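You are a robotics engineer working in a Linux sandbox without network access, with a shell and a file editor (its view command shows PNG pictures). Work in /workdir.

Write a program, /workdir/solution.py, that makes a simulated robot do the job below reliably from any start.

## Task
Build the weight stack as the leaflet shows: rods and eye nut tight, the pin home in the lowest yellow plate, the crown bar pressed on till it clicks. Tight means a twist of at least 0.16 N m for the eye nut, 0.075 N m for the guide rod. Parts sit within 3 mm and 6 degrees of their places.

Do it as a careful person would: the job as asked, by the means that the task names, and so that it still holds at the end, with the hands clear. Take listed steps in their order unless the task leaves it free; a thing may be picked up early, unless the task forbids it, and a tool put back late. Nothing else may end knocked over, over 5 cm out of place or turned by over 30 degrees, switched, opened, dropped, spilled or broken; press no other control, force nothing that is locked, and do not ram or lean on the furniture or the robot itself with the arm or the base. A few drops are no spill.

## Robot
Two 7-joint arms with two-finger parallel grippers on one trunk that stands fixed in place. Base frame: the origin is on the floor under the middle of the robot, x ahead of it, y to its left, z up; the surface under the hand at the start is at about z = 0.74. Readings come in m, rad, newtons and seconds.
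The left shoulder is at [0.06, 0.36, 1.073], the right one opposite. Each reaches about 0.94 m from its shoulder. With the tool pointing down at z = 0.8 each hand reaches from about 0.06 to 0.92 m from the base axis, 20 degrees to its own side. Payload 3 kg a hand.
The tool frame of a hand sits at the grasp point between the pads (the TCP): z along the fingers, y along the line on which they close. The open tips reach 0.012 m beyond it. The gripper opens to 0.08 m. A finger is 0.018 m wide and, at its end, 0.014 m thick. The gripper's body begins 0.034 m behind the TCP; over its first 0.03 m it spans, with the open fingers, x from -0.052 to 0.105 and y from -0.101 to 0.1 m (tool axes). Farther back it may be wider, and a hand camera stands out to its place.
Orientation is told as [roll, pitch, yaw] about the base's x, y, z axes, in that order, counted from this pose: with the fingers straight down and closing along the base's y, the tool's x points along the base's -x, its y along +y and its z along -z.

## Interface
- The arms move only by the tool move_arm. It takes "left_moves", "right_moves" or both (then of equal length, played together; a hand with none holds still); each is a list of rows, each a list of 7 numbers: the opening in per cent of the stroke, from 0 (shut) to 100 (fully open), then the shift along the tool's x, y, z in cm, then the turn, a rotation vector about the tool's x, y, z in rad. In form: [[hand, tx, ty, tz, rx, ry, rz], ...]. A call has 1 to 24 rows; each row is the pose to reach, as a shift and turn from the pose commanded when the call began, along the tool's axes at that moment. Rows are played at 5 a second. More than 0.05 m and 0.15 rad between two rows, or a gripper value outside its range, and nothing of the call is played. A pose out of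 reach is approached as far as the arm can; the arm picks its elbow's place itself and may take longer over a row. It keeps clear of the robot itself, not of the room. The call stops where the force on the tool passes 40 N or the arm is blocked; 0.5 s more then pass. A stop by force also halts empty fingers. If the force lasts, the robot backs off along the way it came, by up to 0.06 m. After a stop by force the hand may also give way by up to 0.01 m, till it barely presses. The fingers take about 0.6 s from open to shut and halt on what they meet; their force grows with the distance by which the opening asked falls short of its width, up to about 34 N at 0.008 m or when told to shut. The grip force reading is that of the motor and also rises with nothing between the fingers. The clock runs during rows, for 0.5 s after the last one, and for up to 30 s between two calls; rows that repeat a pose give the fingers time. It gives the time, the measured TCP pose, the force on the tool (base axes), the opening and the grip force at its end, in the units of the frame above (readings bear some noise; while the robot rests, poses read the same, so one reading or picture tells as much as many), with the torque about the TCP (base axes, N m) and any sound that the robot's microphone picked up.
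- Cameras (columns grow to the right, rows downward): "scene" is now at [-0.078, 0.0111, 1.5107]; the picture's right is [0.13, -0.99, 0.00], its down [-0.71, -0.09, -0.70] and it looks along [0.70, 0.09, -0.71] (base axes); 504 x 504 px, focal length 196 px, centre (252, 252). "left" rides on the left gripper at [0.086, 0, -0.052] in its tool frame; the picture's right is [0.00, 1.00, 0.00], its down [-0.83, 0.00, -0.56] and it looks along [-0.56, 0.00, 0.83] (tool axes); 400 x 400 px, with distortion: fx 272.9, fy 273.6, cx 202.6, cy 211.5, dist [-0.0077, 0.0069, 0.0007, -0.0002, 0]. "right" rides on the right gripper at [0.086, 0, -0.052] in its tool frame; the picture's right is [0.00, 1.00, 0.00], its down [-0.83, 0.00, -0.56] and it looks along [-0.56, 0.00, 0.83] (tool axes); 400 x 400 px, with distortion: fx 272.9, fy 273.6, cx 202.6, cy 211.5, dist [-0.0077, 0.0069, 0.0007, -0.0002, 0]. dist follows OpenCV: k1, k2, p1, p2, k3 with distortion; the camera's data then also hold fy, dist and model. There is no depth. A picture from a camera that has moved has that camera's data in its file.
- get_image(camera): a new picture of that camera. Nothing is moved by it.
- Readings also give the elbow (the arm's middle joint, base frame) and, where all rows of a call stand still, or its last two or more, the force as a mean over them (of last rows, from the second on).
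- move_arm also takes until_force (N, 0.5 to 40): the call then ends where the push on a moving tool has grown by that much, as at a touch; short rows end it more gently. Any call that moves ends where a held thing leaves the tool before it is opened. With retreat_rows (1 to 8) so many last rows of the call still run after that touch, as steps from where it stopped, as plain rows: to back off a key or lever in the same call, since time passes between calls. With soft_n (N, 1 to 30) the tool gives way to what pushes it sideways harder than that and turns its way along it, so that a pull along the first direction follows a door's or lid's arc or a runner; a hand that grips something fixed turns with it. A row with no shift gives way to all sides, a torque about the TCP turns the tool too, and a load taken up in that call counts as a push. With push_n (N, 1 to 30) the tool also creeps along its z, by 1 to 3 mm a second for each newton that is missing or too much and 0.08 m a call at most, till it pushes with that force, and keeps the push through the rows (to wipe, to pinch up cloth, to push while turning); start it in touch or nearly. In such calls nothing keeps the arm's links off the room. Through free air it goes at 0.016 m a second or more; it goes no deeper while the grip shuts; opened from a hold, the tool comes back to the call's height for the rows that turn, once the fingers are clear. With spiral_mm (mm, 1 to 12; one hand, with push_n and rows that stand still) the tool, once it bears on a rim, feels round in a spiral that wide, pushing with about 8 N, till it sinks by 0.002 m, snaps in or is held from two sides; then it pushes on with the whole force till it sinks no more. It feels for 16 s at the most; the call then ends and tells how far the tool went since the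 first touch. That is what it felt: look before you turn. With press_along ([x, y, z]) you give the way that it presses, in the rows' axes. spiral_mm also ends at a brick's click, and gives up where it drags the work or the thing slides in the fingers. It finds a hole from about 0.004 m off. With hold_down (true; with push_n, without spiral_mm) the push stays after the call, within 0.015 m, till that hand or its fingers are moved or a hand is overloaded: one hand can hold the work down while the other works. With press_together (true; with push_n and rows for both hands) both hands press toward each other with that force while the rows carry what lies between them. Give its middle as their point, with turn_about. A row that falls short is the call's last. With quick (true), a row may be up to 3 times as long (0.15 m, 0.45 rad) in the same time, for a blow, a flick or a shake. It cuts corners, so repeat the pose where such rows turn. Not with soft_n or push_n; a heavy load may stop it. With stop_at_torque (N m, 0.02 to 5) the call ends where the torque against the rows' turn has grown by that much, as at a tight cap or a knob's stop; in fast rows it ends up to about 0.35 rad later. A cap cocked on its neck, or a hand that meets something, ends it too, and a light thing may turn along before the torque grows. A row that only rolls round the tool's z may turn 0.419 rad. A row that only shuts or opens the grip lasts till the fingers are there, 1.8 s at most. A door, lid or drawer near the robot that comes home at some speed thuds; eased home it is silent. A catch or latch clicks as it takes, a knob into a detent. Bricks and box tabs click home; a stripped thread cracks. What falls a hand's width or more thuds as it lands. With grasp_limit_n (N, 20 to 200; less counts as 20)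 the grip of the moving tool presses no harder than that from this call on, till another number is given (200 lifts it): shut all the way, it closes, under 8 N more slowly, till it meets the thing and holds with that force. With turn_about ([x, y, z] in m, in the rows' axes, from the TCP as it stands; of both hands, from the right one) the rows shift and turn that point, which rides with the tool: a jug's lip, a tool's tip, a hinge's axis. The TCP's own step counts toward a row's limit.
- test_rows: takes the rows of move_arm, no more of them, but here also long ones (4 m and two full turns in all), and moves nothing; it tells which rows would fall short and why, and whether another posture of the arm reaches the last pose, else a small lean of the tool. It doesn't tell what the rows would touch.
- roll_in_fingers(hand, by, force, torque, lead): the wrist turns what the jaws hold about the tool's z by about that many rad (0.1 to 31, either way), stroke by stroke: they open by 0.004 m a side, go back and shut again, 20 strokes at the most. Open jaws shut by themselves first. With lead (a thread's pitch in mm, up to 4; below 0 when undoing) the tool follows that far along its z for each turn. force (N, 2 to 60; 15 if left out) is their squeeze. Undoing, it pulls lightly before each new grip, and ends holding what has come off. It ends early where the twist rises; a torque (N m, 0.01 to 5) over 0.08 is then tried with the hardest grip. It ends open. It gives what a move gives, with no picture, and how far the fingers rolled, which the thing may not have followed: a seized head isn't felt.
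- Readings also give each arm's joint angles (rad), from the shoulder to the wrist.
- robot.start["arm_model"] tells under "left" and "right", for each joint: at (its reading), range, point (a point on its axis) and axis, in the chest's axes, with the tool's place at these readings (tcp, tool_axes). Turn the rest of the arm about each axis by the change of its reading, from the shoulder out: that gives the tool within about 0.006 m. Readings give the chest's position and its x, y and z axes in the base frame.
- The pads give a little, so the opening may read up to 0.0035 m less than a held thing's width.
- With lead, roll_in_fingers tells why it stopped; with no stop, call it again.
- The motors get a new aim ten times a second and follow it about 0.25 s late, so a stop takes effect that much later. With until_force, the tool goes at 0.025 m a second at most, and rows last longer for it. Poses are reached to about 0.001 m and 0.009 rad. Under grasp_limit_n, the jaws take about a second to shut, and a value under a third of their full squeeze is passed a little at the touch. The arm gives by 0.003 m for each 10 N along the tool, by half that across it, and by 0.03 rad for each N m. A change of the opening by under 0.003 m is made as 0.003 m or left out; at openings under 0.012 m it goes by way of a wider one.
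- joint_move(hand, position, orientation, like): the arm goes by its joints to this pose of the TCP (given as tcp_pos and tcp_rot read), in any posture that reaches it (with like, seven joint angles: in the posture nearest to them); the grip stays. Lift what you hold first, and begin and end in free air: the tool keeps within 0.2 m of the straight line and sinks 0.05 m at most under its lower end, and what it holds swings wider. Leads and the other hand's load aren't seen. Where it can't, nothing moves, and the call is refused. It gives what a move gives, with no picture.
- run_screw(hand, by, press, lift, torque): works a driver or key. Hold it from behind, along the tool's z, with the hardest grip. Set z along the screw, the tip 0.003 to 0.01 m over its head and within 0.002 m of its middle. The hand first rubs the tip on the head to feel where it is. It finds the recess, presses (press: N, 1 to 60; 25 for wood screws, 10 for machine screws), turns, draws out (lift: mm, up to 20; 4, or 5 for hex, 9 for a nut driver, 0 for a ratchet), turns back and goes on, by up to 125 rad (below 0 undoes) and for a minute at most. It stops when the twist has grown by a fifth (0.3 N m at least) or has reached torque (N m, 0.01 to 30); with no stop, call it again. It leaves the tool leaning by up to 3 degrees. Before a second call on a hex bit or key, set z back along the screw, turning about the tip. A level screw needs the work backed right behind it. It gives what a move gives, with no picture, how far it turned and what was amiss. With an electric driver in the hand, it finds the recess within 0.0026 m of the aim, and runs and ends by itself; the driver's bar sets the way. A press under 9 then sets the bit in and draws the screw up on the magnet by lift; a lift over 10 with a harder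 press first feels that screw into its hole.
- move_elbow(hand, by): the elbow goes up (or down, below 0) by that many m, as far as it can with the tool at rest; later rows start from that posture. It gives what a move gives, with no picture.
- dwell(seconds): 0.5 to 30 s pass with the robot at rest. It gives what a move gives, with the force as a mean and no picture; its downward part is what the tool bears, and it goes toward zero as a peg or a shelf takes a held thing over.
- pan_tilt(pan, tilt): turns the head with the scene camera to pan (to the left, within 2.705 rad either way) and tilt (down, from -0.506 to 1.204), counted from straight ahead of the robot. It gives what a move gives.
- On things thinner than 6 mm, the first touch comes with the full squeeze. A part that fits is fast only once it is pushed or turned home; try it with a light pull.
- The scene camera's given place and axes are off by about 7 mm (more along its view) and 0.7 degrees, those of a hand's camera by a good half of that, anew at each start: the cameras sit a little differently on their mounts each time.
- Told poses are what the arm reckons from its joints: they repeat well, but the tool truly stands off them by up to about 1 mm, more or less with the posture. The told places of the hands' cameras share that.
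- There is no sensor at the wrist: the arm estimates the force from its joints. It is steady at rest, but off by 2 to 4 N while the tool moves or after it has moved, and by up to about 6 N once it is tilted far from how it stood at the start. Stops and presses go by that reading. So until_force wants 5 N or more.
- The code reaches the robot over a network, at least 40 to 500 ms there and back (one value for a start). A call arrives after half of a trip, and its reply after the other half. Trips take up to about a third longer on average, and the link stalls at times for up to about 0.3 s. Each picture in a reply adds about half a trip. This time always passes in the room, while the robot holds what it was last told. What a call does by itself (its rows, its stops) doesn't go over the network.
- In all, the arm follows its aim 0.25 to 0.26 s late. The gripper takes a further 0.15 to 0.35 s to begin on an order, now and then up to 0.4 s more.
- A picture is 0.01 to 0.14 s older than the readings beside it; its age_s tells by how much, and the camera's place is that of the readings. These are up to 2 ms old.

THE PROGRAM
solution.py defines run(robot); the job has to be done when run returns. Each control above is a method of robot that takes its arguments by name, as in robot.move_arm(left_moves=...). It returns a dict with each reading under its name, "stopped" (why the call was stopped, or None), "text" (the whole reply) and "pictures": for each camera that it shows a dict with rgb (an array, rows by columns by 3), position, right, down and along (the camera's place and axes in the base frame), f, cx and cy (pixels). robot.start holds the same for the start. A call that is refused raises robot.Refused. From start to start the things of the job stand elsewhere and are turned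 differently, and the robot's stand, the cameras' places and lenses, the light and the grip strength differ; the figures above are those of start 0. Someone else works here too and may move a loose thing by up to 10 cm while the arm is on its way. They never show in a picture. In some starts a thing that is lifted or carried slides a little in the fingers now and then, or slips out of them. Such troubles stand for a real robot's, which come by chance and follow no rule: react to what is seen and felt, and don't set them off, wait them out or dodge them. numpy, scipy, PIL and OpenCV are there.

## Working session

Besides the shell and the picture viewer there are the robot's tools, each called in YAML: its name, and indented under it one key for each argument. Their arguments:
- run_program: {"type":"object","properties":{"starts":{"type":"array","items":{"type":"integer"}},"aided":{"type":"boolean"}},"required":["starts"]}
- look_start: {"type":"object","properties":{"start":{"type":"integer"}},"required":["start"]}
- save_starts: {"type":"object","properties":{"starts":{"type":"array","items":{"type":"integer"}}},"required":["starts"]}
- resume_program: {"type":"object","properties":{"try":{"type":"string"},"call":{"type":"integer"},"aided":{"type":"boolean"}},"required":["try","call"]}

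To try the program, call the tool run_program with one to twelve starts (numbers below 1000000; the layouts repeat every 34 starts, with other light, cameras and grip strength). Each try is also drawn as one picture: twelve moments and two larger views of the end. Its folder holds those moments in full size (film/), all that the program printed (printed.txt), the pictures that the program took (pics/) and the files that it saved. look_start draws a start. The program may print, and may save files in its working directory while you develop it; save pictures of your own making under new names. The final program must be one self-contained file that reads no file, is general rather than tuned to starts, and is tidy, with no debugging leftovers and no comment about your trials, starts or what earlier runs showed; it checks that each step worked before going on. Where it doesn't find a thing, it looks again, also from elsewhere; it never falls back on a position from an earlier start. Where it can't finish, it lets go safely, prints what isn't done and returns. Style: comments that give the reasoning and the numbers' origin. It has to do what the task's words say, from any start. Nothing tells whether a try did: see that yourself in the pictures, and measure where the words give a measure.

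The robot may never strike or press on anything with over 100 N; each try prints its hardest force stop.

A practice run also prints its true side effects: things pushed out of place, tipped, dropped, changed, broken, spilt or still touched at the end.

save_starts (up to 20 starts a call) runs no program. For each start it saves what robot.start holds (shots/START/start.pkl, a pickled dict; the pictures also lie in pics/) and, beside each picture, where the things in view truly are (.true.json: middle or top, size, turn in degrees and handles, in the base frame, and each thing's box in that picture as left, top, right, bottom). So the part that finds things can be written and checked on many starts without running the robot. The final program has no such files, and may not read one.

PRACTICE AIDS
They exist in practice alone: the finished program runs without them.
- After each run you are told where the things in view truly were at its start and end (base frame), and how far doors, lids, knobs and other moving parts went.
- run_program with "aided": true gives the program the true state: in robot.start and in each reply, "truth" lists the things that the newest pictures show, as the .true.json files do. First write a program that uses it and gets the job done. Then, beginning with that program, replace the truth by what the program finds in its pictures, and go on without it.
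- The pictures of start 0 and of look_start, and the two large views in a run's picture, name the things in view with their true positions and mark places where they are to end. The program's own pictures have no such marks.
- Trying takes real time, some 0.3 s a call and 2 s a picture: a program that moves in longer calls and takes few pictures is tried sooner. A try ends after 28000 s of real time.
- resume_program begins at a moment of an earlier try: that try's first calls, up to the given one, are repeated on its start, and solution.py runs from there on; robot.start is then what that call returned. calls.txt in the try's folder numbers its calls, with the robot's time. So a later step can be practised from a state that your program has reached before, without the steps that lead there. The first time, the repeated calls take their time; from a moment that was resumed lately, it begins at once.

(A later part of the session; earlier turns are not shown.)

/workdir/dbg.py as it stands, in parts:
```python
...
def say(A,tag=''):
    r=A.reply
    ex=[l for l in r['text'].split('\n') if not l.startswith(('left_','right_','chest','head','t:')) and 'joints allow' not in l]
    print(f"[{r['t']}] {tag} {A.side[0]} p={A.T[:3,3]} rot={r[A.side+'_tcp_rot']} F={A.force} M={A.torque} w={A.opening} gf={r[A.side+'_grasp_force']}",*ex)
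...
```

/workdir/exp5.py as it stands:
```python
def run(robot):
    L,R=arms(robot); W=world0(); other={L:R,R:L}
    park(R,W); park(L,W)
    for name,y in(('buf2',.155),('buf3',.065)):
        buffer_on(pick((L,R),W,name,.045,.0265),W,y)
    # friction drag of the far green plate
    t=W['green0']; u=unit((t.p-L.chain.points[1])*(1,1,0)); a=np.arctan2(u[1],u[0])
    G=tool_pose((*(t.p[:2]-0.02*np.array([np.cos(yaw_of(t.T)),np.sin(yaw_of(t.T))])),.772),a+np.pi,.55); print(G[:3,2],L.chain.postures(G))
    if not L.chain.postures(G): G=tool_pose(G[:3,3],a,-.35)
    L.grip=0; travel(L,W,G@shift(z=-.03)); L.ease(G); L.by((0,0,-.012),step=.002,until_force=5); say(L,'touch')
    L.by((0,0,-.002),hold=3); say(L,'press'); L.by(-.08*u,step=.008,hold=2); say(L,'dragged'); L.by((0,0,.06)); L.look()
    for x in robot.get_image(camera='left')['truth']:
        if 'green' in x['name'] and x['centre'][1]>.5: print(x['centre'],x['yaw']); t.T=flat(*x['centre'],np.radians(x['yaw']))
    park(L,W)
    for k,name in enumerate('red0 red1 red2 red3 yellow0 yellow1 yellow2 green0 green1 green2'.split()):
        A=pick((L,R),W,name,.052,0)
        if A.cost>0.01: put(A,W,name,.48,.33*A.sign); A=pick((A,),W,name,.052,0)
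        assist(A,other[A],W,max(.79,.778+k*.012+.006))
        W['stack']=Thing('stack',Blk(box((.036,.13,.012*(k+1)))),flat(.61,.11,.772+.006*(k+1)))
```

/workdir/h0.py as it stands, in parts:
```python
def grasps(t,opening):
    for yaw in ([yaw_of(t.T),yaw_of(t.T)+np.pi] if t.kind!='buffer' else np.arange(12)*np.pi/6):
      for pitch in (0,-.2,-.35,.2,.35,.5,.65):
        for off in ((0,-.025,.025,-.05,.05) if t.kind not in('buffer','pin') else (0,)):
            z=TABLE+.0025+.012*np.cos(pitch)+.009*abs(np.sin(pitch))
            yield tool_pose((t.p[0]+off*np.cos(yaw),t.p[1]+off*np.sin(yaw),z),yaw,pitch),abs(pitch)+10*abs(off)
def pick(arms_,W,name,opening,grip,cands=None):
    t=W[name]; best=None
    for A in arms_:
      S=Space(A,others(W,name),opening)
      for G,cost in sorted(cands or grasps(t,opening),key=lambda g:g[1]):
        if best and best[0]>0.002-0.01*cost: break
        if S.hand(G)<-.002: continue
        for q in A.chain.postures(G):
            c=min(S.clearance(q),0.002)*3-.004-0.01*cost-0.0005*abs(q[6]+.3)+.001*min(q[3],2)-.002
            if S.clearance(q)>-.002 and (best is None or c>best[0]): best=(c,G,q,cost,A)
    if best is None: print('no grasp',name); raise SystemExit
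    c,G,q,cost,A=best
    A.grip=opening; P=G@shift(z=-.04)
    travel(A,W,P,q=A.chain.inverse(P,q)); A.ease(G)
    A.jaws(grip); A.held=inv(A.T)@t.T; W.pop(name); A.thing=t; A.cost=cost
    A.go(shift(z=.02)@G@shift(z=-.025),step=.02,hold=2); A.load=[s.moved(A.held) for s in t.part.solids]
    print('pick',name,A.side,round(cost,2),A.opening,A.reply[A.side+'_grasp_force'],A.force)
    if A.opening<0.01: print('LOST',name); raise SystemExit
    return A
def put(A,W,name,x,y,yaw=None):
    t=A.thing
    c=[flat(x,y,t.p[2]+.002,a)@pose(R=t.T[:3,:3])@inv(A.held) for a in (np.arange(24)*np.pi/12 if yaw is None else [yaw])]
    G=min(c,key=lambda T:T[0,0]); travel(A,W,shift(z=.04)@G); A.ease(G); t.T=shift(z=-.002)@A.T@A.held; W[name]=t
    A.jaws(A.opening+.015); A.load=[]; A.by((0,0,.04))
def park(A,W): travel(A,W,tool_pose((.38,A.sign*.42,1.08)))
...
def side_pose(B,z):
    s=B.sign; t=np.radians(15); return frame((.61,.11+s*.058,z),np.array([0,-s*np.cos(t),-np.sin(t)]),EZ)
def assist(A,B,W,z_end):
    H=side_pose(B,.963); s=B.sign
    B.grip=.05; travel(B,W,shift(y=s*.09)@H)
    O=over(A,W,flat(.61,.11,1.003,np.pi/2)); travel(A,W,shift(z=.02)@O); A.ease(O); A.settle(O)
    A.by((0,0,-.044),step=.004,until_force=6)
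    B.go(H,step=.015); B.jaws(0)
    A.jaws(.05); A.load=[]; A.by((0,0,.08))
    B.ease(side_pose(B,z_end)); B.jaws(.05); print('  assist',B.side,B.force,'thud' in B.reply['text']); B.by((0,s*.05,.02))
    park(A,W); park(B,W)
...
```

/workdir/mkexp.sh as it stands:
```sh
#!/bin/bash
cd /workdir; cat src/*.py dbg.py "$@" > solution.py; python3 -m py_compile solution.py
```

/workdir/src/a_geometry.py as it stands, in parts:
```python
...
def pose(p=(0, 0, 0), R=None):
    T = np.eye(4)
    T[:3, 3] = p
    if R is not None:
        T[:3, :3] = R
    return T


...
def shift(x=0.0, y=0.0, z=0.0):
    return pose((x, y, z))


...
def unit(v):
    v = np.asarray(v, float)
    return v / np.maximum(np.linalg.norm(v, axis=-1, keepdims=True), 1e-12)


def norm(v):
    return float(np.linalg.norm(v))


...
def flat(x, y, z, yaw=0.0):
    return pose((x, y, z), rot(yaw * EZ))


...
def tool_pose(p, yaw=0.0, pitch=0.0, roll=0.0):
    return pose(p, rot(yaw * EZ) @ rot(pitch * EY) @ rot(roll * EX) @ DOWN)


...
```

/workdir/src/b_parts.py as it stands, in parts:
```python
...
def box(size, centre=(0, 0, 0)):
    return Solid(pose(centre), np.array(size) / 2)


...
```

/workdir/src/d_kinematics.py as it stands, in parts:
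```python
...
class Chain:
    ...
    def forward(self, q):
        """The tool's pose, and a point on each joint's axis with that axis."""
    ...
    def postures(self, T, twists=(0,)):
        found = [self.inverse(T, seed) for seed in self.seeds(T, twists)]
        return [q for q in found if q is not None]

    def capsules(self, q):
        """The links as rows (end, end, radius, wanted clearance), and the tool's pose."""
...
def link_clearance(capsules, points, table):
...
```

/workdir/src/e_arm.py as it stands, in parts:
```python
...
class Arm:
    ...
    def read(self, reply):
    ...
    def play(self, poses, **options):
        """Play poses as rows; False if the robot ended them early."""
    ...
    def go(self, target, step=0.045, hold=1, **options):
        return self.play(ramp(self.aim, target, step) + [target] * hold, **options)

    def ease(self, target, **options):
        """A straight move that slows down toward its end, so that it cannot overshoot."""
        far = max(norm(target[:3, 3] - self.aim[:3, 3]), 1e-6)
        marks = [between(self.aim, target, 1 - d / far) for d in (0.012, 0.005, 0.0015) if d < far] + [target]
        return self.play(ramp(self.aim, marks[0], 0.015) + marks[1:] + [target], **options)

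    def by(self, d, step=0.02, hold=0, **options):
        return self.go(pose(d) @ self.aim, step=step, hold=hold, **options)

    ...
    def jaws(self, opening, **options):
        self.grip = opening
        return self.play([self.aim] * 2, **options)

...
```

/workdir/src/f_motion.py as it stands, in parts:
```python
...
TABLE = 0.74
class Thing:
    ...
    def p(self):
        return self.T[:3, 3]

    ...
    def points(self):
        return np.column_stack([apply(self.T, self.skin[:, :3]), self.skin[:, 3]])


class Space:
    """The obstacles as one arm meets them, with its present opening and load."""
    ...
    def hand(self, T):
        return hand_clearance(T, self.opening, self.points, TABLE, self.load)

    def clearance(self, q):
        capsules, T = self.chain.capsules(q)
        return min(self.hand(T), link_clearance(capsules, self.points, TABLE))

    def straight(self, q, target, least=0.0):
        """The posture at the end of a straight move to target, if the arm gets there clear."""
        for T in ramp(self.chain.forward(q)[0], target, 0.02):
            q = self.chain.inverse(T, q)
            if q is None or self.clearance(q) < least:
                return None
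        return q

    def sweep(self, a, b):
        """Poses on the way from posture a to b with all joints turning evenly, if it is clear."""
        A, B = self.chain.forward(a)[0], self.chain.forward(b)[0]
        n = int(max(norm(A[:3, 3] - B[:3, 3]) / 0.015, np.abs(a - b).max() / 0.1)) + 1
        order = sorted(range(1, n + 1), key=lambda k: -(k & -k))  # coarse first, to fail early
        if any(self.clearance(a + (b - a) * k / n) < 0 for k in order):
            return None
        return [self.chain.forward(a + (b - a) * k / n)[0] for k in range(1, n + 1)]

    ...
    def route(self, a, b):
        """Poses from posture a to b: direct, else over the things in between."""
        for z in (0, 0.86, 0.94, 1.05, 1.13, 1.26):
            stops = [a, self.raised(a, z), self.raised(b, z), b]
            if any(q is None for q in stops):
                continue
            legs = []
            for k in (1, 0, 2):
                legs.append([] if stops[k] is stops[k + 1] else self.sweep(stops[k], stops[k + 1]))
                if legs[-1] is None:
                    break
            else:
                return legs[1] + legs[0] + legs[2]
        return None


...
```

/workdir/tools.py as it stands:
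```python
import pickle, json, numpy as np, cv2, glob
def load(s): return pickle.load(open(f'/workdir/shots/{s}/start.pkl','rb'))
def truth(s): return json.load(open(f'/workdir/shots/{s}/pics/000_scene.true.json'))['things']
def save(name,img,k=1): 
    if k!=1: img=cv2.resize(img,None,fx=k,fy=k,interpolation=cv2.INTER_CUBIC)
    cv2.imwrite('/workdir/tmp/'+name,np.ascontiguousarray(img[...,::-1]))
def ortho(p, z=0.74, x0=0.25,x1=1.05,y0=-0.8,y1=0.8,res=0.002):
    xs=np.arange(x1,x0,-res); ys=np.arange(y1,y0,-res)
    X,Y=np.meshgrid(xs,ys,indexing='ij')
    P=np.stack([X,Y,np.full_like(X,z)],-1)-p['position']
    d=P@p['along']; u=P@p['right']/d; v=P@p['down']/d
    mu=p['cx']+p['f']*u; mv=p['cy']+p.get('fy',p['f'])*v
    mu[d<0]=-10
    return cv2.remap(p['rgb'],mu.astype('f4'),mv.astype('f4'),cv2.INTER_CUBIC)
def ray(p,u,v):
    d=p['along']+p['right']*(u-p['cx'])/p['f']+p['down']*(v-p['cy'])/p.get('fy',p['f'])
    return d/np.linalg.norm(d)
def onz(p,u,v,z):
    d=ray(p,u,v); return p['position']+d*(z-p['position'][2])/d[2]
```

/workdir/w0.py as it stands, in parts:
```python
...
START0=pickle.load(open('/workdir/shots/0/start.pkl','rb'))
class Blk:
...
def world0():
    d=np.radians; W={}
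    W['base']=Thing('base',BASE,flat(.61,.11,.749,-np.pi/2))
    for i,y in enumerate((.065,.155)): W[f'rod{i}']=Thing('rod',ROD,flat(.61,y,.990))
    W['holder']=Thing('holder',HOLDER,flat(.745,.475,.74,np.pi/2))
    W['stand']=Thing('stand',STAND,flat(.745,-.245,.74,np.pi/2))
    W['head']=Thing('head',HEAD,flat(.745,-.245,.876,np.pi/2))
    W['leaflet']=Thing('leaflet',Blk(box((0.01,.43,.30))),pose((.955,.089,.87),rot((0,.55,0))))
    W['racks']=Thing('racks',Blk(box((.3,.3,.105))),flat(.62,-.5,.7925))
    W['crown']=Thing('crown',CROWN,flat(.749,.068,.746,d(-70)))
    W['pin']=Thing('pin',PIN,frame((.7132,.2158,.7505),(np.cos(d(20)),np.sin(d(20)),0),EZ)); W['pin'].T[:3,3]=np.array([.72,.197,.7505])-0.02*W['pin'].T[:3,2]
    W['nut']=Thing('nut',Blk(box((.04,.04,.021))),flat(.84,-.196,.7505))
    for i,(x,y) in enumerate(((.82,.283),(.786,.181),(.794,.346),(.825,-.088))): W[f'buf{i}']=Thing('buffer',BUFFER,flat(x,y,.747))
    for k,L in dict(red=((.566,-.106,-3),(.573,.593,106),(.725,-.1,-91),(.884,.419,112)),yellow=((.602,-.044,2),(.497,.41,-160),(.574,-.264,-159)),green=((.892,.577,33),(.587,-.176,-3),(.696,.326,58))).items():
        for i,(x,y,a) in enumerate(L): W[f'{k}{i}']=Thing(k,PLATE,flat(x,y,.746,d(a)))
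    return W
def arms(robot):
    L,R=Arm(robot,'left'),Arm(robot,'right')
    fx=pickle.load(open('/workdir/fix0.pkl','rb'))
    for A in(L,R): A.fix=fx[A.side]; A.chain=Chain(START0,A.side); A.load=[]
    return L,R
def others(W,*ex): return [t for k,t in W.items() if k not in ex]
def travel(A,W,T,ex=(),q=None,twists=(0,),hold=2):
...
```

resume_program:
  try: "007_start0"
  call: 67
  aided: true

```text
start 0: the program ran to its end; ended at 511 s after 42 calls; force stops 1, the hardest at 45 N; side effects: gs plate1 is still touched; picture: runs/014_start0/film.png
truly, at the start (base frame, m): red stack plate middle [0.884, 0.419, 0.746], turned 112.0 degrees; red stack plate middle [0.566, -0.106, 0.746], turned -3.0 degrees; red stack plate middle [0.573, 0.593, 0.746], turned 106.0 degrees; red stack plate middle [0.725, -0.1, 0.746], turned -91.0 degrees; yellow stack plate middle [0.602, -0.044, 0.746], turned 2.0 degrees; yellow stack plate middle [0.497, 0.41, 0.746], turned -160.0 degrees; yellow stack plate middle [0.574, -0.264, 0.746], turned -159.0 degrees; green stack plate middle [0.892, 0.577, 0.746], turned 33.0 degrees; green stack plate middle [0.587, -0.176, 0.746], turned -3.0 degrees; green stack plate middle [0.696, 0.326, 0.746], turned 58.0 degrees; head plate middle [0.745, -0.245, 0.82], turned -90.0 degrees; selector pin middle [0.72, 0.197, 0.751], turned -70.0 degrees; rubber buffer middle [0.82, 0.283, 0.747], turned 45.0 degrees; rubber buffer middle [0.786, 0.181, 0.747], turned -82.0 degrees; rubber buffer middle [0.794, 0.346, 0.747], turned -66.0 degrees; rubber buffer middle [0.825, -0.088, 0.747], turned -178.0 degrees
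truly, at the end (base frame, m): red stack plate middle [0.884, 0.419, 0.746], turned 112.0 degrees; red stack plate middle [0.566, -0.107, 0.791], turned -3.0 degrees; red stack plate middle [0.573, 0.593, 0.746], turned 106.0 degrees; red stack plate middle [0.725, -0.1, 0.746], turned -91.0 degrees; yellow stack plate middle [0.602, -0.044, 0.746], turned 2.0 degrees; yellow stack plate middle [0.497, 0.41, 0.746], turned -160.0 degrees; yellow stack plate middle [0.574, -0.264, 0.746], turned -159.0 degrees; green stack plate middle [0.871, 0.571, 0.746], turned 32.0 degrees; green stack plate middle [0.587, -0.176, 0.746], turned -3.0 degrees; green stack plate middle [0.696, 0.326, 0.746], turned 58.0 degrees; eye nut middle [0.84, -0.196, 0.748], turned 84.0 degrees; crown bar middle [0.749, 0.068, 0.746], turned -70.0 degrees; guide rod middle [0.61, 0.156, 0.869], turned 7.0 degrees; guide rod middle [0.609, 0.066, 0.869], turned -46.0 degrees; grip trainer base middle [0.609, 0.111, 0.749], turned -90.0 degrees; orange eighth-kilo plate middle [0.601, -0.387, 0.788], turned -90.0 degrees
pick buf2 left 0 0.0285 6.0 [-1.09 -0.26 -0.65]
pick buf3 right 0.2 0.0275 5.3 [ 1.09  0.03 -0.99]
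[ 0.5058  0.1318 -0.8525] [array([-0.2447,  1.2017, -0.0037,  1.1385, -0.0059,  0.2514, -3.1269])]
   !! [486.6] left p=[0.8743 0.5666 0.7669] F=[ 0.8  1.7 -0.4] stopped in row 5 (left hand): the force on the tool changed by as much as was asked; the commanded pose now lies on the row's line, as far along as the tool got
[486.6] touch l p=[0.8743 0.5666 0.7669] rot=[0.003, 0.548, -2.878] F=[ 0.8  1.7 -0.4] M=[-0.09  0.19 -0.12] w=0.0 gf=23.9 stopped in row 5 (left hand): the force on the tool changed by as much as was asked; the commanded pose now lies on the row's line, as far along as the tool got
[488.0] press l p=[0.8732 0.5663 0.7668] rot=[0.003, 0.55, -2.878] F=[0.77 1.74 2.7 ] M=[-0.13  0.21 -0.15] w=0.0 gf=24.5
   !! [490.2] left p=[0.8347 0.5575 0.7697] F=[ 0.7  0.5 -1. ] stops so far: 1, the hardest at 45 N stopped in row 9 (left hand): the force on the tool passed its limit at 45 N (the readings are from after the stop); the commanded pose is now the measured one
[490.2] dragged l p=[0.8347 0.5575 0.7697] rot=[0.007, 0.533, -2.862] F=[ 0.7  0.5 -1. ] M=[ 0.02  0.14 -0.21] w=0.0006 gf=0.2 stops so far: 1, the hardest at 45 N stopped in row 9 (left hand): the force on the tool passed its limit at 45 N (the readings are from after the stop); the commanded pose is now the measured one
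[0.871, 0.571, 0.746] 32.0
pick red0 right 0.25 0.0358 34.0 [-0.3   0.85 -4.39]
no route right [ 0.5041 -0.3312  0.7959] 0.03276345920474115
```

```bash
cd /workdir; cat > tmp/s4.py <<'E'
exec(open('dev.py').read()); exec(open('w0.py').read())
W=world0()
class FA: pass
A=FA(); A.chain=Chain(START0,'left'); A.opening=0
for x,y in((.873,.566),(.85,.56),(.835,.5575),(.825,.554)):
    T=tool_pose((x,y,.767),-2.87,.54); print(x,round(Space(A,[W['holder']]).hand(T),4))
E
python3 tmp/s4.py
python3 - <<'E'
s=open('/workdir/exp5.py').read()
a=s.index('    # friction drag'); b=s.index("    for k,name in enumerate")
s=s[:a]+s[b:]
s=s.replace(".052,0",".045,0").replace(".48,.33*A.sign",".45,.11+.2*A.sign")
open('/workdir/exp5.py','w').write(s)
E
./mkexp.sh w0.py h0.py exp5.py
```

```text
0.873 0.0121
0.85 0.0043
0.835 -0.0086
0.825 -0.0127
```

resume_program:
  try: "007_start0"
  call: 67
  aided: true

```text
start 0: the program ran to its end; ended at 532 s after 50 calls; force stops 0; side effects: none; picture: runs/015_start0/film.png
truly, at the start (base frame, m): red stack plate middle [0.884, 0.419, 0.746], turned 112.0 degrees; red stack plate middle [0.566, -0.106, 0.746], turned -3.0 degrees; red stack plate middle [0.573, 0.593, 0.746], turned 106.0 degrees; red stack plate middle [0.725, -0.1, 0.746], turned -91.0 degrees; yellow stack plate middle [0.602, -0.044, 0.746], turned 2.0 degrees; yellow stack plate middle [0.497, 0.41, 0.746], turned -160.0 degrees; yellow stack plate middle [0.574, -0.264, 0.746], turned -159.0 degrees; green stack plate middle [0.892, 0.577, 0.746], turned 33.0 degrees; green stack plate middle [0.587, -0.176, 0.746], turned -3.0 degrees; green stack plate middle [0.696, 0.326, 0.746], turned 58.0 degrees; head plate middle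 [0.745, -0.245, 0.82], turned -90.0 degrees; selector pin middle [0.72, 0.197, 0.751], turned -70.0 degrees; rubber buffer middle [0.82, 0.283, 0.747], turned 45.0 degrees; rubber buffer middle [0.786, 0.181, 0.747], turned -82.0 degrees; rubber buffer middle [0.794, 0.346, 0.747], turned -66.0 degrees; rubber buffer middle [0.825, -0.088, 0.747], turned -178.0 degrees
truly, at the end (base frame, m): red stack plate middle [0.884, 0.419, 0.746], turned 112.0 degrees; red stack plate middle [0.61, 0.11, 0.778], turned 90.0 degrees; red stack plate middle [0.571, 0.592, 0.746], turned 106.0 degrees; red stack plate middle [0.725, -0.1, 0.746], turned -91.0 degrees; yellow stack plate middle [0.602, -0.044, 0.746], turned 2.0 degrees; yellow stack plate middle [0.497, 0.41, 0.746], turned -160.0 degrees; yellow stack plate middle [0.574, -0.264, 0.746], turned -159.0 degrees; green stack plate middle [0.892, 0.577, 0.746], turned 33.0 degrees; green stack plate middle [0.587, -0.176, 0.746], turned -3.0 degrees; green stack plate middle [0.696, 0.326, 0.746], turned 58.0 degrees; head plate middle [0.745, -0.245, 0.82], turned -90.0 degrees; selector pin middle [0.72, 0.197, 0.751], turned -70.0 degrees; rubber buffer middle [0.82, 0.283, 0.747], turned 45.0 degrees; rubber buffer middle [0.786, 0.181, 0.747], turned -82.0 degrees; rubber buffer middle [0.61, 0.155, 0.765], turned -73.0 degrees; rubber buffer middle [0.609, 0.066, 0.765], turned 126.0 degrees
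pick buf2 left 0 0.0285 6.0 [-0.3  -0.33 -1.26]
   !! [441.1] left p=[0.6087 0.1554 0.9903] F=[-1.7  0.3 -0.8] stopped in row 8 (left hand): the force on the tool changed by as much as was asked; the commanded pose now lies on the row's line, as far along as the tool got
pick buf3 right 0.2 0.0275 4.5 [-0.54 -0.43 -2.49]
   !! [465.9] right p=[0.6096 0.068  0.9945] F=[ 0.6 -0.6 -0.5] stopped in row 8 (right hand): the force on the tool changed by as much as was asked; the commanded pose now lies on the row's line, as far along as the tool got
pick red0 right 0 0.0358 34.1 [-1.11  0.17 -4.47]
  assist left [1.51 0.6  0.23] False
   !! [532.4] left p=[0.5724 0.5924 0.8002] F=[-0.86  1.08  0.08] stopped in row 5 (left hand): the held thing left the tool; the commanded pose is now the measured one
pick red1 left 0 0.0 26.9 [-0.86  1.08  0.08]
LOST red1
```

```bash
cd /workdir; python3 - <<'E'
s=open('/workdir/h0.py').read()
s=s.replace("""    if A.opening<0.01: print('LOST',name); raise SystemExit
""","""    if A.opening<0.01:
        print('LOST',name); A.load=[]; A.grip=.08; A.by((0,0,.08),hold=3); refind(A,t); W[name]=t; return pick(arms_,W,name,opening,grip,cands)
""")
s+='''
def refind(A,t):
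    c=[x for x in A.robot.get_image(camera=A.side)['truth'] if t.kind in x['name']]
    x=min(c,key=lambda x:norm(np.array(x['centre'])-t.p)); t.T=flat(*x['centre'],np.radians(x['yaw'])); print('refound',x['centre'],x['yaw'],x['tilt'])
'''
open('/workdir/h0.py','w').write(s)
s=open('/workdir/exp5.py').read()
a=s.index("    for name,y in"); b=s.index("    for k,name in enumerate")
s=s[:a]+"    for n in('buf2','buf3','red0'): W.pop(n)\n    refind(L,W['red1'])\n"+s[b:]
s=s.replace("    park(R,W); park(L,W)\n","    L.grip=.08; L.by((0,0,.08),hold=3)\n").replace("        A=pick((L,R),W,name","        if name not in W: continue\n        A=pick((L,R),W,name")
open('/workdir/exp6.py','w').write(s)
E
./mkexp.sh w0.py h0.py exp6.py; tail -1 runs/015_start0/calls.txt
```

```text
117 532.4 s move_arm
```

resume_program:
  try: "015_start0"
  call: 117
  aided: true

```text
start 0: the program ran to its end; ended at 576 s after 22 calls; force stops 2, the hardest at 46 N; side effects: none; picture: runs/016_start0/film.png
truly, at the start (base frame, m): red stack plate middle [0.884, 0.419, 0.746], turned 112.0 degrees; red stack plate middle [0.566, -0.106, 0.746], turned -3.0 degrees; red stack plate middle [0.573, 0.593, 0.746], turned 106.0 degrees; red stack plate middle [0.725, -0.1, 0.746], turned -91.0 degrees; yellow stack plate middle [0.602, -0.044, 0.746], turned 2.0 degrees; yellow stack plate middle [0.497, 0.41, 0.746], turned -160.0 degrees; yellow stack plate middle [0.574, -0.264, 0.746], turned -159.0 degrees; green stack plate middle [0.892, 0.577, 0.746], turned 33.0 degrees; green stack plate middle [0.587, -0.176, 0.746], turned -3.0 degrees; green stack plate middle [0.696, 0.326, 0.746], turned 58.0 degrees; head plate middle [0.745, -0.245, 0.82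], turned -90.0 degrees; selector pin middle [0.72, 0.197, 0.751], turned -70.0 degrees; rubber buffer middle [0.82, 0.283, 0.747], turned 45.0 degrees; rubber buffer middle [0.786, 0.181, 0.747], turned -82.0 degrees; rubber buffer middle [0.794, 0.346, 0.747], turned -66.0 degrees; rubber buffer middle [0.825, -0.088, 0.747], turned -178.0 degrees
truly, at the end (base frame, m): red stack plate middle [0.884, 0.419, 0.746], turned 112.0 degrees; red stack plate middle [0.61, 0.111, 0.778], turned 90.0 degrees; red stack plate middle [0.61, 0.11, 0.79], turned 90.0 degrees; red stack plate middle [0.725, -0.1, 0.746], turned -91.0 degrees; yellow stack plate middle [0.602, -0.044, 0.746], turned 2.0 degrees; yellow stack plate middle [0.497, 0.41, 0.746], turned -160.0 degrees; yellow stack plate middle [0.574, -0.264, 0.746], turned -159.0 degrees; green stack plate middle [0.892, 0.577, 0.746], turned 33.0 degrees; green stack plate middle [0.587, -0.176, 0.746], turned -3.0 degrees; green stack plate middle [0.696, 0.326, 0.746], turned 58.0 degrees; head plate middle [0.745, -0.245, 0.82], turned -90.0 degrees; selector pin middle [0.72, 0.197, 0.751], turned -70.0 degrees; rubber buffer middle [0.82, 0.283, 0.747], turned 45.0 degrees; rubber buffer middle [0.786, 0.181, 0.747], turned -82.0 degrees; rubber buffer middle [0.609, 0.156, 0.765], turned -70.0 degrees; eye nut middle [0.84, -0.196, 0.748], turned 84.0 degrees
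refound [0.573, 0.593, 0.746] 106.0 0
pick red1 left 0 0.0358 33.6 [ 0.05  0.06 -3.83]
   !! [555.6] left p=[0.6109 0.1098 0.9926] F=[-0.6  2.8 -3.2] stops so far: 1, the hardest at 40 N stopped in row 8 (left hand): the force on the tool changed by as much as was asked; the commanded pose now lies on the row's line, as far along as the tool got
   !! [564.4] right p=[0.6091 0.0563 0.8682] F=[ 0.6 -1.3 -1.3] stops so far: 2, the hardest at 46 N stopped in row 9 (right hand): the force on the tool passed its limit at 46 N (the readings are from after the stop); the commanded pose is now the measured one
  assist right [ 1.37 -1.35 -2.89] True
no route right [ 0.725  -0.1     0.7945] 0.22819999999999996
```

```bash
cd /workdir; python3 - <<'E'
s=open('/workdir/h0.py').read()
s=s.replace("""    A.by((0,0,-.044),step=.004,until_force=6)
""","""    down(A,shift(z=-.044)@O)
""").replace(".61,.11,1.003",".6095,.111,1.003").replace("(.61,.11+s","(.6095,.111+s")
s+='''
def down(A,T):
    for k in range(4):
        if A.go(pose(np.r_[A.aim[:2,3],T[2,3]],A.aim[:3,:3]),step=.0025,until_force=5): return
        t0=A.reply['t']; A.play([A.aim]*2,push_n=6,spiral_mm=2.5); say(A,'spiral %.1f'%(A.reply['t']-t0))
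    raise SystemExit
'''
open('/workdir/h0.py','w').write(s)
s=open('/workdir/src/f_motion.py').read()
s=s.replace("def sweep(self, a, b):","def sweep(self, a, b, least):").replace("/ n) < 0 for k","/ n) < least for k").replace("self.sweep(stops[k], stops[k + 1])","self.sweep(stops[k], stops[k + 1], least[k])")
s=s.replace('''        for z in (0, 0.86''','''        ends = [min(0, self.clearance(q) - 0.001) for q in (a, b)]
        for z in (0, 0.86''').replace('''            legs = []
''','''            legs = []
            least = [ends[0], min(ends[0] * (stops[1] is a), ends[1] * (stops[2] is b)), ends[1]]
''')
open('/workdir/src/f_motion.py','w').write(s)
E
./mkexp.sh w0.py h0.py exp6.py
```

```text
(no output)
```

resume_program:
  try: "015_start0"
  call: 117
  aided: true

```text
start 0: the program ran to its end; ended at 580 s after 22 calls; force stops 0; side effects: none; picture: runs/017_start0/film.png
truly, at the start (base frame, m): red stack plate middle [0.884, 0.419, 0.746], turned 112.0 degrees; red stack plate middle [0.566, -0.106, 0.746], turned -3.0 degrees; red stack plate middle [0.573, 0.593, 0.746], turned 106.0 degrees; red stack plate middle [0.725, -0.1, 0.746], turned -91.0 degrees; yellow stack plate middle [0.602, -0.044, 0.746], turned 2.0 degrees; yellow stack plate middle [0.497, 0.41, 0.746], turned -160.0 degrees; yellow stack plate middle [0.574, -0.264, 0.746], turned -159.0 degrees; green stack plate middle [0.892, 0.577, 0.746], turned 33.0 degrees; green stack plate middle [0.587, -0.176, 0.746], turned -3.0 degrees; green stack plate middle [0.696, 0.326, 0.746], turned 58.0 degrees; head plate middle [0.745, -0.245, 0.82], turned -90.0 degrees; selector pin middle [0.72, 0.197, 0.751], turned -70.0 degrees; rubber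 buffer middle [0.82, 0.283, 0.747], turned 45.0 degrees; rubber buffer middle [0.786, 0.181, 0.747], turned -82.0 degrees; rubber buffer middle [0.794, 0.346, 0.747], turned -66.0 degrees; rubber buffer middle [0.825, -0.088, 0.747], turned -178.0 degrees
truly, at the end (base frame, m): red stack plate middle [0.884, 0.419, 0.746], turned 112.0 degrees; red stack plate middle [0.61, 0.111, 0.778], turned 90.0 degrees; red stack plate middle [0.61, 0.111, 0.79], turned 90.0 degrees; red stack plate middle [0.725, -0.1, 0.746], turned -91.0 degrees; yellow stack plate middle [0.602, -0.044, 0.746], turned 2.0 degrees; yellow stack plate middle [0.497, 0.41, 0.746], turned -160.0 degrees; yellow stack plate middle [0.574, -0.264, 0.746], turned -159.0 degrees; green stack plate middle [0.892, 0.577, 0.746], turned 33.0 degrees; green stack plate middle [0.587, -0.176, 0.746], turned -3.0 degrees; green stack plate middle [0.696, 0.326, 0.746], turned 58.0 degrees; head plate middle [0.745, -0.245, 0.82], turned -90.0 degrees; selector pin middle [0.72, 0.197, 0.751], turned -70.0 degrees; rubber buffer middle [0.82, 0.283, 0.747], turned 45.0 degrees; rubber buffer middle [0.786, 0.181, 0.747], turned -82.0 degrees; rubber buffer middle [0.609, 0.156, 0.765], turned -70.0 degrees; eye nut middle [0.84, -0.196, 0.748], turned 84.0 degrees
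refound [0.573, 0.593, 0.746] 106.0 0
pick red1 left 0 0.0358 34.5 [-0.05  0.17 -3.89]
  assist right [ 2.23 -0.49 -0.9 ] False
no route right [ 0.725  -0.1     0.7945] 0.22819999999999996
```

```bash
cd /workdir; cat > tmp/s4.py <<'E'
exec(open('dev.py').read()); exec(open('w0.py').read())
W=world0()
class FA: pass
A=FA(); A.chain=Chain(START0,'right'); A.opening=0.045
S=Space(A,others(W))
a=A.chain.postures(tool_pose((.38,-.42,1.08)))[0]
for yaw in(-1.59,1.55):
  for z in(.7545,.7945,.83,.86,.94):
    q=A.chain.postures(tool_pose((.725,-.1,z),yaw)); print(yaw,z,[(round(S.clearance(x),4),round(S.hand(A.chain.forward(x)[0]),4),S.route(a,x) is not None) for x in q])
E
python3 tmp/s4.py
```

```text
-1.59 0.7545 [(0.0025, 0.0025, True)]
-1.59 0.7945 [(0.0227, 0.0227, True)]
-1.59 0.83 [(0.0226, 0.0226, True)]
-1.59 0.86 [(0.0292, 0.0292, True)]
-1.59 0.94 [(0.0815, 0.0815, True)]
1.55 0.7545 [(0.0025, 0.0025, False)]
1.55 0.7945 [(-0.0025, -0.0025, False)]
1.55 0.83 [(-0.0182, -0.0182, True)]
1.55 0.86 [(0.005, 0.005, True)]
1.55 0.94 [(0.0814, 0.0814, True)]
```

```bash
cd /workdir; python3 - <<'E'
s=open('/workdir/h0.py').read()
a=s.index('def pick('); b=s.index("    A.jaws(grip); A.held")
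s=s[:a]+'''def plan(arms_,W,name,opening,cands):
    SS={A:(Space(A,others(W,name),opening),Space(A,others(W),opening)) for A in arms_}
    for G,cost in sorted(cands,key=lambda g:g[1]):
        for A in sorted(arms_,key=lambda A:-A.sign*(G[1,3]-.05)):
            S,S2=SS[A]
            if S.hand(G)<0: continue
            for q in A.chain.postures(G):
                up=S.straight(q,shift(z=.04)@G) if S.clearance(q)>=0 else None
                if up is not None and S2.route(A.q,up) is not None: return A,G,up,cost
    print('no grasp',name); raise SystemExit
def pick(arms_,W,name,opening,grip,cands=None):
    t=W[name]; A,G,up,cost=plan(arms_,W,name,opening,cands or grasps(t,opening))
    A.grip=opening
    travel(A,W,shift(z=.04)@G,q=up); A.ease(G)
'''+s[b:]
s=s.replace("A.go(shift(z=.02)@G@shift(z=-.025),step=.02,hold=2)","A.go(shift(z=.04)@G,step=.02,hold=2)")
open('/workdir/h0.py','w').write(s)
E
./mkexp.sh w0.py h0.py exp6.py
```

```text
(no output)
```

resume_program:
  try: "015_start0"
  call: 117
  aided: true

```text
start 0: the program ran to its end; ended at 653 s after 48 calls; force stops 0; side effects: none; picture: runs/018_start0/film.png
truly, at the start (base frame, m): red stack plate middle [0.884, 0.419, 0.746], turned 112.0 degrees; red stack plate middle [0.566, -0.106, 0.746], turned -3.0 degrees; red stack plate middle [0.573, 0.593, 0.746], turned 106.0 degrees; red stack plate middle [0.725, -0.1, 0.746], turned -91.0 degrees; yellow stack plate middle [0.602, -0.044, 0.746], turned 2.0 degrees; yellow stack plate middle [0.497, 0.41, 0.746], turned -160.0 degrees; yellow stack plate middle [0.574, -0.264, 0.746], turned -159.0 degrees; green stack plate middle [0.892, 0.577, 0.746], turned 33.0 degrees; green stack plate middle [0.587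, -0.176, 0.746], turned -3.0 degrees; green stack plate middle [0.696, 0.326, 0.746], turned 58.0 degrees; head plate middle [0.745, -0.245, 0.82], turned -90.0 degrees; selector pin middle [0.72, 0.197, 0.751], turned -70.0 degrees; rubber buffer middle [0.82, 0.283, 0.747], turned 45.0 degrees; rubber buffer middle [0.786, 0.181, 0.747], turned -82.0 degrees; rubber buffer middle [0.794, 0.346, 0.747], turned -66.0 degrees; rubber buffer middle [0.825, -0.088, 0.747], turned -178.0 degrees
truly, at the end (base frame, m): red stack plate middle [0.884, 0.419, 0.746], turned 112.0 degrees; red stack plate middle [0.61, 0.111, 0.778], turned 90.0 degrees; red stack plate middle [0.61, 0.111, 0.79], turned -90.0 degrees; red stack plate middle [0.61, 0.11, 0.802], turned 90.0 degrees; yellow stack plate middle [0.602, -0.044, 0.746], turned 2.0 degrees; yellow stack plate middle [0.497, 0.41, 0.746], turned -160.0 degrees; yellow stack plate middle [0.574, -0.264, 0.746], turned -159.0 degrees; green stack plate middle [0.892, 0.577, 0.746], turned 33.0 degrees; green stack plate middle [0.587, -0.176, 0.746], turned -3.0 degrees; green stack plate middle [0.696, 0.326, 0.746], turned 58.0 degrees; head plate middle [0.745, -0.245, 0.82], turned -90.0 degrees; selector pin middle [0.72, 0.197, 0.751], turned -70.0 degrees; rubber buffer middle [0.82, 0.283, 0.747], turned 45.0 degrees; rubber buffer middle [0.786, 0.181, 0.747], turned -82.0 degrees; rubber buffer middle [0.609, 0.156, 0.765], turned -70.0 degrees; eye nut middle [0.84, -0.196, 0.748], turned 84.0 degrees
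refound [0.573, 0.593, 0.746] 106.0 0
pick red1 left 0 0.0358 34.0 [ 0.29  0.07 -2.9 ]
  assist right [ 2.92 -0.54 -2.96] False
pick red2 right 0 0.0358 34.0 [ 0.05  0.24 -5.06]
  assist left [ 0.88 -0.64  0.9 ] False
no grasp red3
```

```bash
cd /workdir; cat >> h0.py <<'E'
def drag(A,W,name,far=.055):
    t=W[name]; u=unit((t.p-A.chain.points[1])*(1,1,0)); a=np.arctan2(u[1],u[0]); S=Space(A,others(W,name),0)
    for yaw,p in((a,-.35),(a+np.pi,.35),(a+np.pi,.55)):
        G=tool_pose((*t.p[:2],.752+.012*np.cos(p)+.009*abs(np.sin(p))),yaw,p); G=shift(*(.02*t.T[:3,0]))@G; Q=A.chain.postures(G)
        if Q and S.straight(Q[0],pose(-far*u)@G) is not None: break
    else: print('no drag'); raise SystemExit
    A.grip=0; travel(A,W,shift(z=.04)@G); A.ease(shift(z=.005)@G); A.by((0,0,-.012),step=.0015,until_force=5); say(A,'touch')
    A.by(-far*u,step=.005,hold=2,push_n=8,press_along=[float(v) for v in -A.aim[2,:3]]); say(A,'dragged'); A.by((0,0,.06)); A.grip=.08; A.by((0,0,.04),hold=3); refind(A,t)
E
cat > exp7.py <<'E'
def run(robot):
    L,R=arms(robot); W=world0(); other={L:R,R:L}
    for n in('buf2','buf3','red0','red1','red2'): W.pop(n)
    drag(L,W,'red3'); park(L,W)
    for k,name in enumerate('red0 red1 red2 red3 yellow0 yellow1 yellow2 green0 green1 green2'.split()):
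        if name not in W: continue
        A=pick((L,R),W,name,.045,0)
        if A.cost>0.01: put(A,W,name,.45,.11+.2*A.sign); A=pick((A,),W,name,.045,0)
        assist(A,other[A],W,max(.79,.778+k*.012+.006))
        W['stack']=Thing('stack',Blk(box((.036,.13,.012*(k+1)))),flat(.61,.11,.772+.006*(k+1)))
E
./mkexp.sh w0.py h0.py exp7.py; tail -1 runs/018_start0/calls.txt
```

```text
165 652.6 s move_arm
```

resume_program:
  try: "018_start0"
  call: 165
  aided: true

```text
start 0: the program ran to its end; ended at 655 s after 2 calls; force stops 0; side effects: none; picture: runs/019_start0/film.png
truly, at the start (base frame, m): red stack plate middle [0.884, 0.419, 0.746], turned 112.0 degrees; red stack plate middle [0.566, -0.106, 0.746], turned -3.0 degrees; red stack plate middle [0.573, 0.593, 0.746], turned 106.0 degrees; red stack plate middle [0.725, -0.1, 0.746], turned -91.0 degrees; yellow stack plate middle [0.602, -0.044, 0.746], turned 2.0 degrees; yellow stack plate middle [0.497, 0.41, 0.746], turned -160.0 degrees; yellow stack plate middle [0.574, -0.264, 0.746], turned -159.0 degrees; green stack plate middle [0.892, 0.577, 0.746], turned 33.0 degrees; green stack plate middle [0.587, -0.176, 0.746], turned -3.0 degrees; green stack plate middle [0.696, 0.326, 0.746], turned 58.0 degrees; head plate middle [0.745, -0.245, 0.82], turned -90.0 degrees; selector pin middle [0.72, 0.197, 0.751], turned -70.0 degrees; rubber buffer middle [0.82, 0.283, 0.747], turned 45.0 degrees; rubber buffer middle [0.786, 0.181, 0.747], turned -82.0 degrees; rubber buffer middle [0.794, 0.346, 0.747], turned -66.0 degrees; rubber buffer middle [0.825, -0.088, 0.747], turned -178.0 degrees
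truly, at the end (base frame, m): red stack plate middle [0.884, 0.419, 0.746], turned 112.0 degrees; red stack plate middle [0.61, 0.11, 0.778], turned 90.0 degrees; red stack plate middle [0.61, 0.111, 0.79], turned -90.0 degrees; red stack plate middle [0.61, 0.11, 0.802], turned 90.0 degrees; yellow stack plate middle [0.602, -0.044, 0.746], turned 2.0 degrees; yellow stack plate middle [0.497, 0.41, 0.746], turned -160.0 degrees; yellow stack plate middle [0.574, -0.264, 0.746], turned -159.0 degrees; green stack plate middle [0.892, 0.577, 0.746], turned 33.0 degrees; green stack plate middle [0.587, -0.176, 0.746], turned -3.0 degrees; green stack plate middle [0.696, 0.326, 0.746], turned 58.0 degrees; head plate middle [0.745, -0.245, 0.82], turned -90.0 degrees; selector pin middle [0.72, 0.197, 0.751], turned -70.0 degrees; rubber buffer middle [0.82, 0.283, 0.747], turned 45.0 degrees; crown bar middle [0.749, 0.068, 0.746], turned -70.0 degrees; guide rod middle [0.61, 0.156, 0.869], turned 7.0 degrees; guide rod middle [0.609, 0.066, 0.869], turned -46.0 degrees
no drag
```

```bash
cd /workdir; cat > tmp/s4.py <<'E'
exec(open('dev.py').read()); exec(open('w0.py').read())
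W=world0()
class FA: pass
A=FA(); A.chain=Chain(START0,'left'); A.opening=0.0
t=W['red3']; S=Space(A,others(W,'red3'),0); u=unit((t.p-A.chain.points[1])*(1,1,0)); a=np.arctan2(u[1],u[0])
for yaw,p in((a,-.35),(a+np.pi,.35),(a+np.pi,.55),(a+np.pi,.7)):
  for off in(-.05,-.02,.02):
    G=tool_pose((*t.p[:2],.752+.012*np.cos(p)+.009*abs(np.sin(p))),yaw,p); G=shift(*(off*t.T[:3,0]))@G; Q=A.chain.postures(G)
    print(round(yaw,2),p,off,len(Q),[round(S.hand(pose(-d*u)@G),3) for d in(0,.02,.04,.06)],[round(link_clearance(A.chain.capsules(q)[0],S.points,TABLE),3) for q in Q],[q.round(2) for q in Q])
E
python3 tmp/s4.py
```

```text
0.07 -0.35 -0.05 1 [-0.013, -0.001, 0.006, 0.004] [0.028] [array([-0.01,  1.29, -0.01,  0.89, -0.02,  0.61,  0.08])]
0.07 -0.35 -0.02 1 [-0.006, 0.008, 0.004, 0.004] [0.03] [array([-0.04,  1.23, -0.  ,  1.01, -0.01,  0.56,  0.03])]
0.07 -0.35 0.02 1 [-0.014, -0.018, -0.019, -0.018] [0.002] [array([-0.1 ,  1.17,  0.  ,  1.12,  0.01,  0.5 , -0.03])]
3.21 0.35 -0.05 1 [-0.013, -0.001, 0.012, 0.012] [0.057] [array([-0.01,  1.29, -0.01,  0.89, -0.02,  0.61, -3.07])]
3.21 0.35 -0.02 1 [-0.006, 0.008, 0.012, 0.009] [0.096] [array([-0.04,  1.23, -0.  ,  1.01, -0.01,  0.56, -3.11])]
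3.21 0.35 0.02 1 [0.012, 0.012, -0.002, -0.013] [0.096] [array([-0.1 ,  1.17,  0.  ,  1.12,  0.01,  0.5 , -3.17])]
3.21 0.55 -0.05 1 [-0.008, 0.008, 0.012, 0.008] [0.066] [array([ 0.  ,  1.22, -0.03,  1.11, -0.04,  0.26, -3.03])]
3.21 0.55 -0.02 1 [0.001, 0.012, 0.011, -0.002] [0.049] [array([-0.04,  1.18, -0.01,  1.19, -0.02,  0.22, -3.1 ])]
3.21 0.55 0.02 1 [0.012, 0.003, -0.014, -0.017] [0.037] [array([-0.1 ,  1.14,  0.01,  1.28,  0.02,  0.17, -3.19])]
3.21 0.7 -0.05 1 [-0.003, 0.01, 0.007, -0.002] [0.023] [array([ 0.02,  1.23, -0.06,  1.18, -0.06,  0.03, -2.99])]
3.21 0.7 -0.02 1 [0.006, 0.012, 0.004, -0.011] [0.017] [array([-0.03,  1.19, -0.03,  1.26, -0.02, -0.01, -3.08])]
3.21 0.7 0.02 1 [0.012, -0.005, -0.016, -0.021] [0.017] [array([-0.11,  1.16,  0.03,  1.34,  0.02, -0.05, -3.21])]
```

```bash
cd /workdir; sed -i 's/G=shift(\*(.02\*t.T\[:3,0\]))@G/G=shift(*(-.02*t.T[:3,0]))@G/; s/far=.055/far=.05/; s/for yaw,p in((a,-.35),(a+np.pi,.35),(a+np.pi,.55))/for yaw,p in((a+np.pi,.55),)/' h0.py; ./mkexp.sh w0.py h0.py exp7.py
```

```text
(no output)
```

resume_program:
  try: "018_start0"
  call: 165
  aided: true

```text
start 0: the program ran to its end; ended at 870 s after 87 calls; force stops 0; side effects: none; picture: runs/020_start0/film.png
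truly, at the start (base frame, m): red stack plate middle [0.884, 0.419, 0.746], turned 112.0 degrees; red stack plate middle [0.566, -0.106, 0.746], turned -3.0 degrees; red stack plate middle [0.573, 0.593, 0.746], turned 106.0 degrees; red stack plate middle [0.725, -0.1, 0.746], turned -91.0 degrees; yellow stack plate middle [0.602, -0.044, 0.746], turned 2.0 degrees; yellow stack plate middle [0.497, 0.41, 0.746], turned -160.0 degrees; yellow stack plate middle [0.574, -0.264, 0.746], turned -159.0 degrees; green stack plate middle [0.892, 0.577, 0.746], turned 33.0 degrees; green stack plate middle [0.587, -0.176, 0.746], turned -3.0 degrees; green stack plate middle [0.696, 0.326, 0.746], turned 58.0 degrees; head plate middle [0.745, -0.245, 0.82], turned -90.0 degrees; selector pin middle [0.72, 0.197, 0.751], turned -70.0 degrees; rubber buffer middle [0.82, 0.283, 0.747], turned 45.0 degrees; rubber buffer middle [0.786, 0.181, 0.747], turned -82.0 degrees; rubber buffer middle [0.794, 0.346, 0.747], turned -66.0 degrees; rubber buffer middle [0.825, -0.088, 0.747], turned -178.0 degrees
truly, at the end (base frame, m): red stack plate middle [0.61, 0.11, 0.814], turned -90.0 degrees; red stack plate middle [0.61, 0.111, 0.778], turned 90.0 degrees; red stack plate middle [0.61, 0.111, 0.79], turned -90.0 degrees; red stack plate middle [0.61, 0.11, 0.802], turned 90.0 degrees; yellow stack plate middle [0.609, 0.11, 0.826], turned 90.0 degrees; yellow stack plate middle [0.61, 0.111, 0.838], turned -90.0 degrees; yellow stack plate middle [0.574, -0.264, 0.746], turned -159.0 degrees; green stack plate middle [0.892, 0.577, 0.746], turned 33.0 degrees; green stack plate middle [0.587, -0.176, 0.746], turned -3.0 degrees; green stack plate middle [0.696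, 0.326, 0.746], turned 58.0 degrees; head plate middle [0.745, -0.245, 0.82], turned -90.0 degrees; rubber buffer middle [0.82, 0.283, 0.747], turned 45.0 degrees; crown bar middle [0.749, 0.068, 0.746], turned -70.0 degrees; guide rod middle [0.61, 0.156, 0.869], turned 7.0 degrees; guide rod middle [0.609, 0.066, 0.869], turned -46.0 degrees; teal quarter-kilo plate middle [0.565, -0.388, 0.792], turned -90.0 degrees
   !! [668.5] left p=[0.8921 0.4006 0.7668] F=[1.  0.5 0.3] stops so far: 1, the hardest at 40 N stopped in row 7 (left hand): the force on the tool changed by as much as was asked; the commanded pose now lies on the row's line, as far along as the tool got
[668.5] touch l p=[0.8921 0.4006 0.7668] rot=[0.0, 0.553, -3.072] F=[1.  0.5 0.3] M=[-0.02  0.12 -0.08] w=0.0 gf=24.4 stops so far: 1, the hardest at 40 N stopped in row 7 (left hand): the force on the tool changed by as much as was asked; the commanded pose now lies on the row's line, as far along as the tool got
[671.5] dragged l p=[0.8438 0.3975 0.7669] rot=[0.0, 0.562, -3.072] F=[4.14 0.47 9.01] M=[ 0.02  0.16 -0.12] w=0.0 gf=24.0 stops so far: 1, the hardest at 40 N
refound [0.851, 0.414, 0.746] 90.0 0
pick red3 left 0.25 0.0358 33.4 [-1.05 -0.79 -3.96]
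pick red3 left 0 0.0358 33.8 [-1.9  -0.25 -3.39]
  assist right [ 1.39 -0.13 -1.77] False
pick yellow0 right 0.5 0.0 24.7 [ 0.15  0.25 -1.79]
LOST yellow0
refound [0.527, -0.06, 0.746] 1.0 0
pick yellow0 right 0 0.0358 33.8 [-1.02  0.62 -4.65]
  assist left [ 2.73 -0.95  0.75] False
pick yellow1 left 0 0.0358 34.0 [ 0.43 -0.22 -4.72]
  assist right [ 3.51 -0.31 -2.78] False
no grasp yellow2
```

```bash
cd /workdir
sed -i "s/flat(.62,-.5,.7925))/flat(.66,-.53,.7925))/" w0.py
python3 - <<'E'
s=open('/workdir/exp7.py').read()
s=s.replace("'red2'): W.pop","'red2','red3','yellow0','yellow1'): W.pop").replace("    drag(L,W,'red3'); park(L,W)\n","    W['stack']=Thing('stack',Blk(box((.036,.13,.072))),flat(.61,.11,.808))\n")
open('/workdir/exp8.py','w').write(s)
E
cat > tmp/s4.py <<'E'
exec(open('dev.py').read()); exec(open('w0.py').read()); exec(open('h0.py').read())
W=world0()
class FA: pass
AA=[]
for s in('left','right'):
    A=FA(); A.chain=Chain(START0,s); A.sign=A.chain.sign; A.side=s; A.q=A.chain.postures(tool_pose((.38,A.sign*.42,1.08)))[0]; AA.append(A)
for n in('buf2','buf3','red0','red1','red2','red3','yellow0','yellow1'): W.pop(n)
W['stack']=Thing('stack',Blk(box((.036,.13,.072))),flat(.61,.11,.808))
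for n in 'yellow2 green0 green1 green2 buf0 buf1 crown'.split():
    try: t0=time.time(); r=plan(AA,W,n,.045,grasps(W[n],.045)); print(n,r[0].side,r[3],time.time()-t0)
    except SystemExit: pass
E
python3 tmp/s4.py;  ./mkexp.sh w0.py h0.py exp8.py; tail -1 runs/020_start0/calls.txt
```

```text
yellow2 right 0 0.5816020965576172
green0 left 0.5 0.7879433631896973
green1 right 0 0.2926347255706787
green2 left 0 0.4176645278930664
buf0 left 0 0.4033222198486328
buf1 left 0.65 1.7601284980773926
crown right 0.85 1.1355617046356201
252 870.3 s move_arm
```

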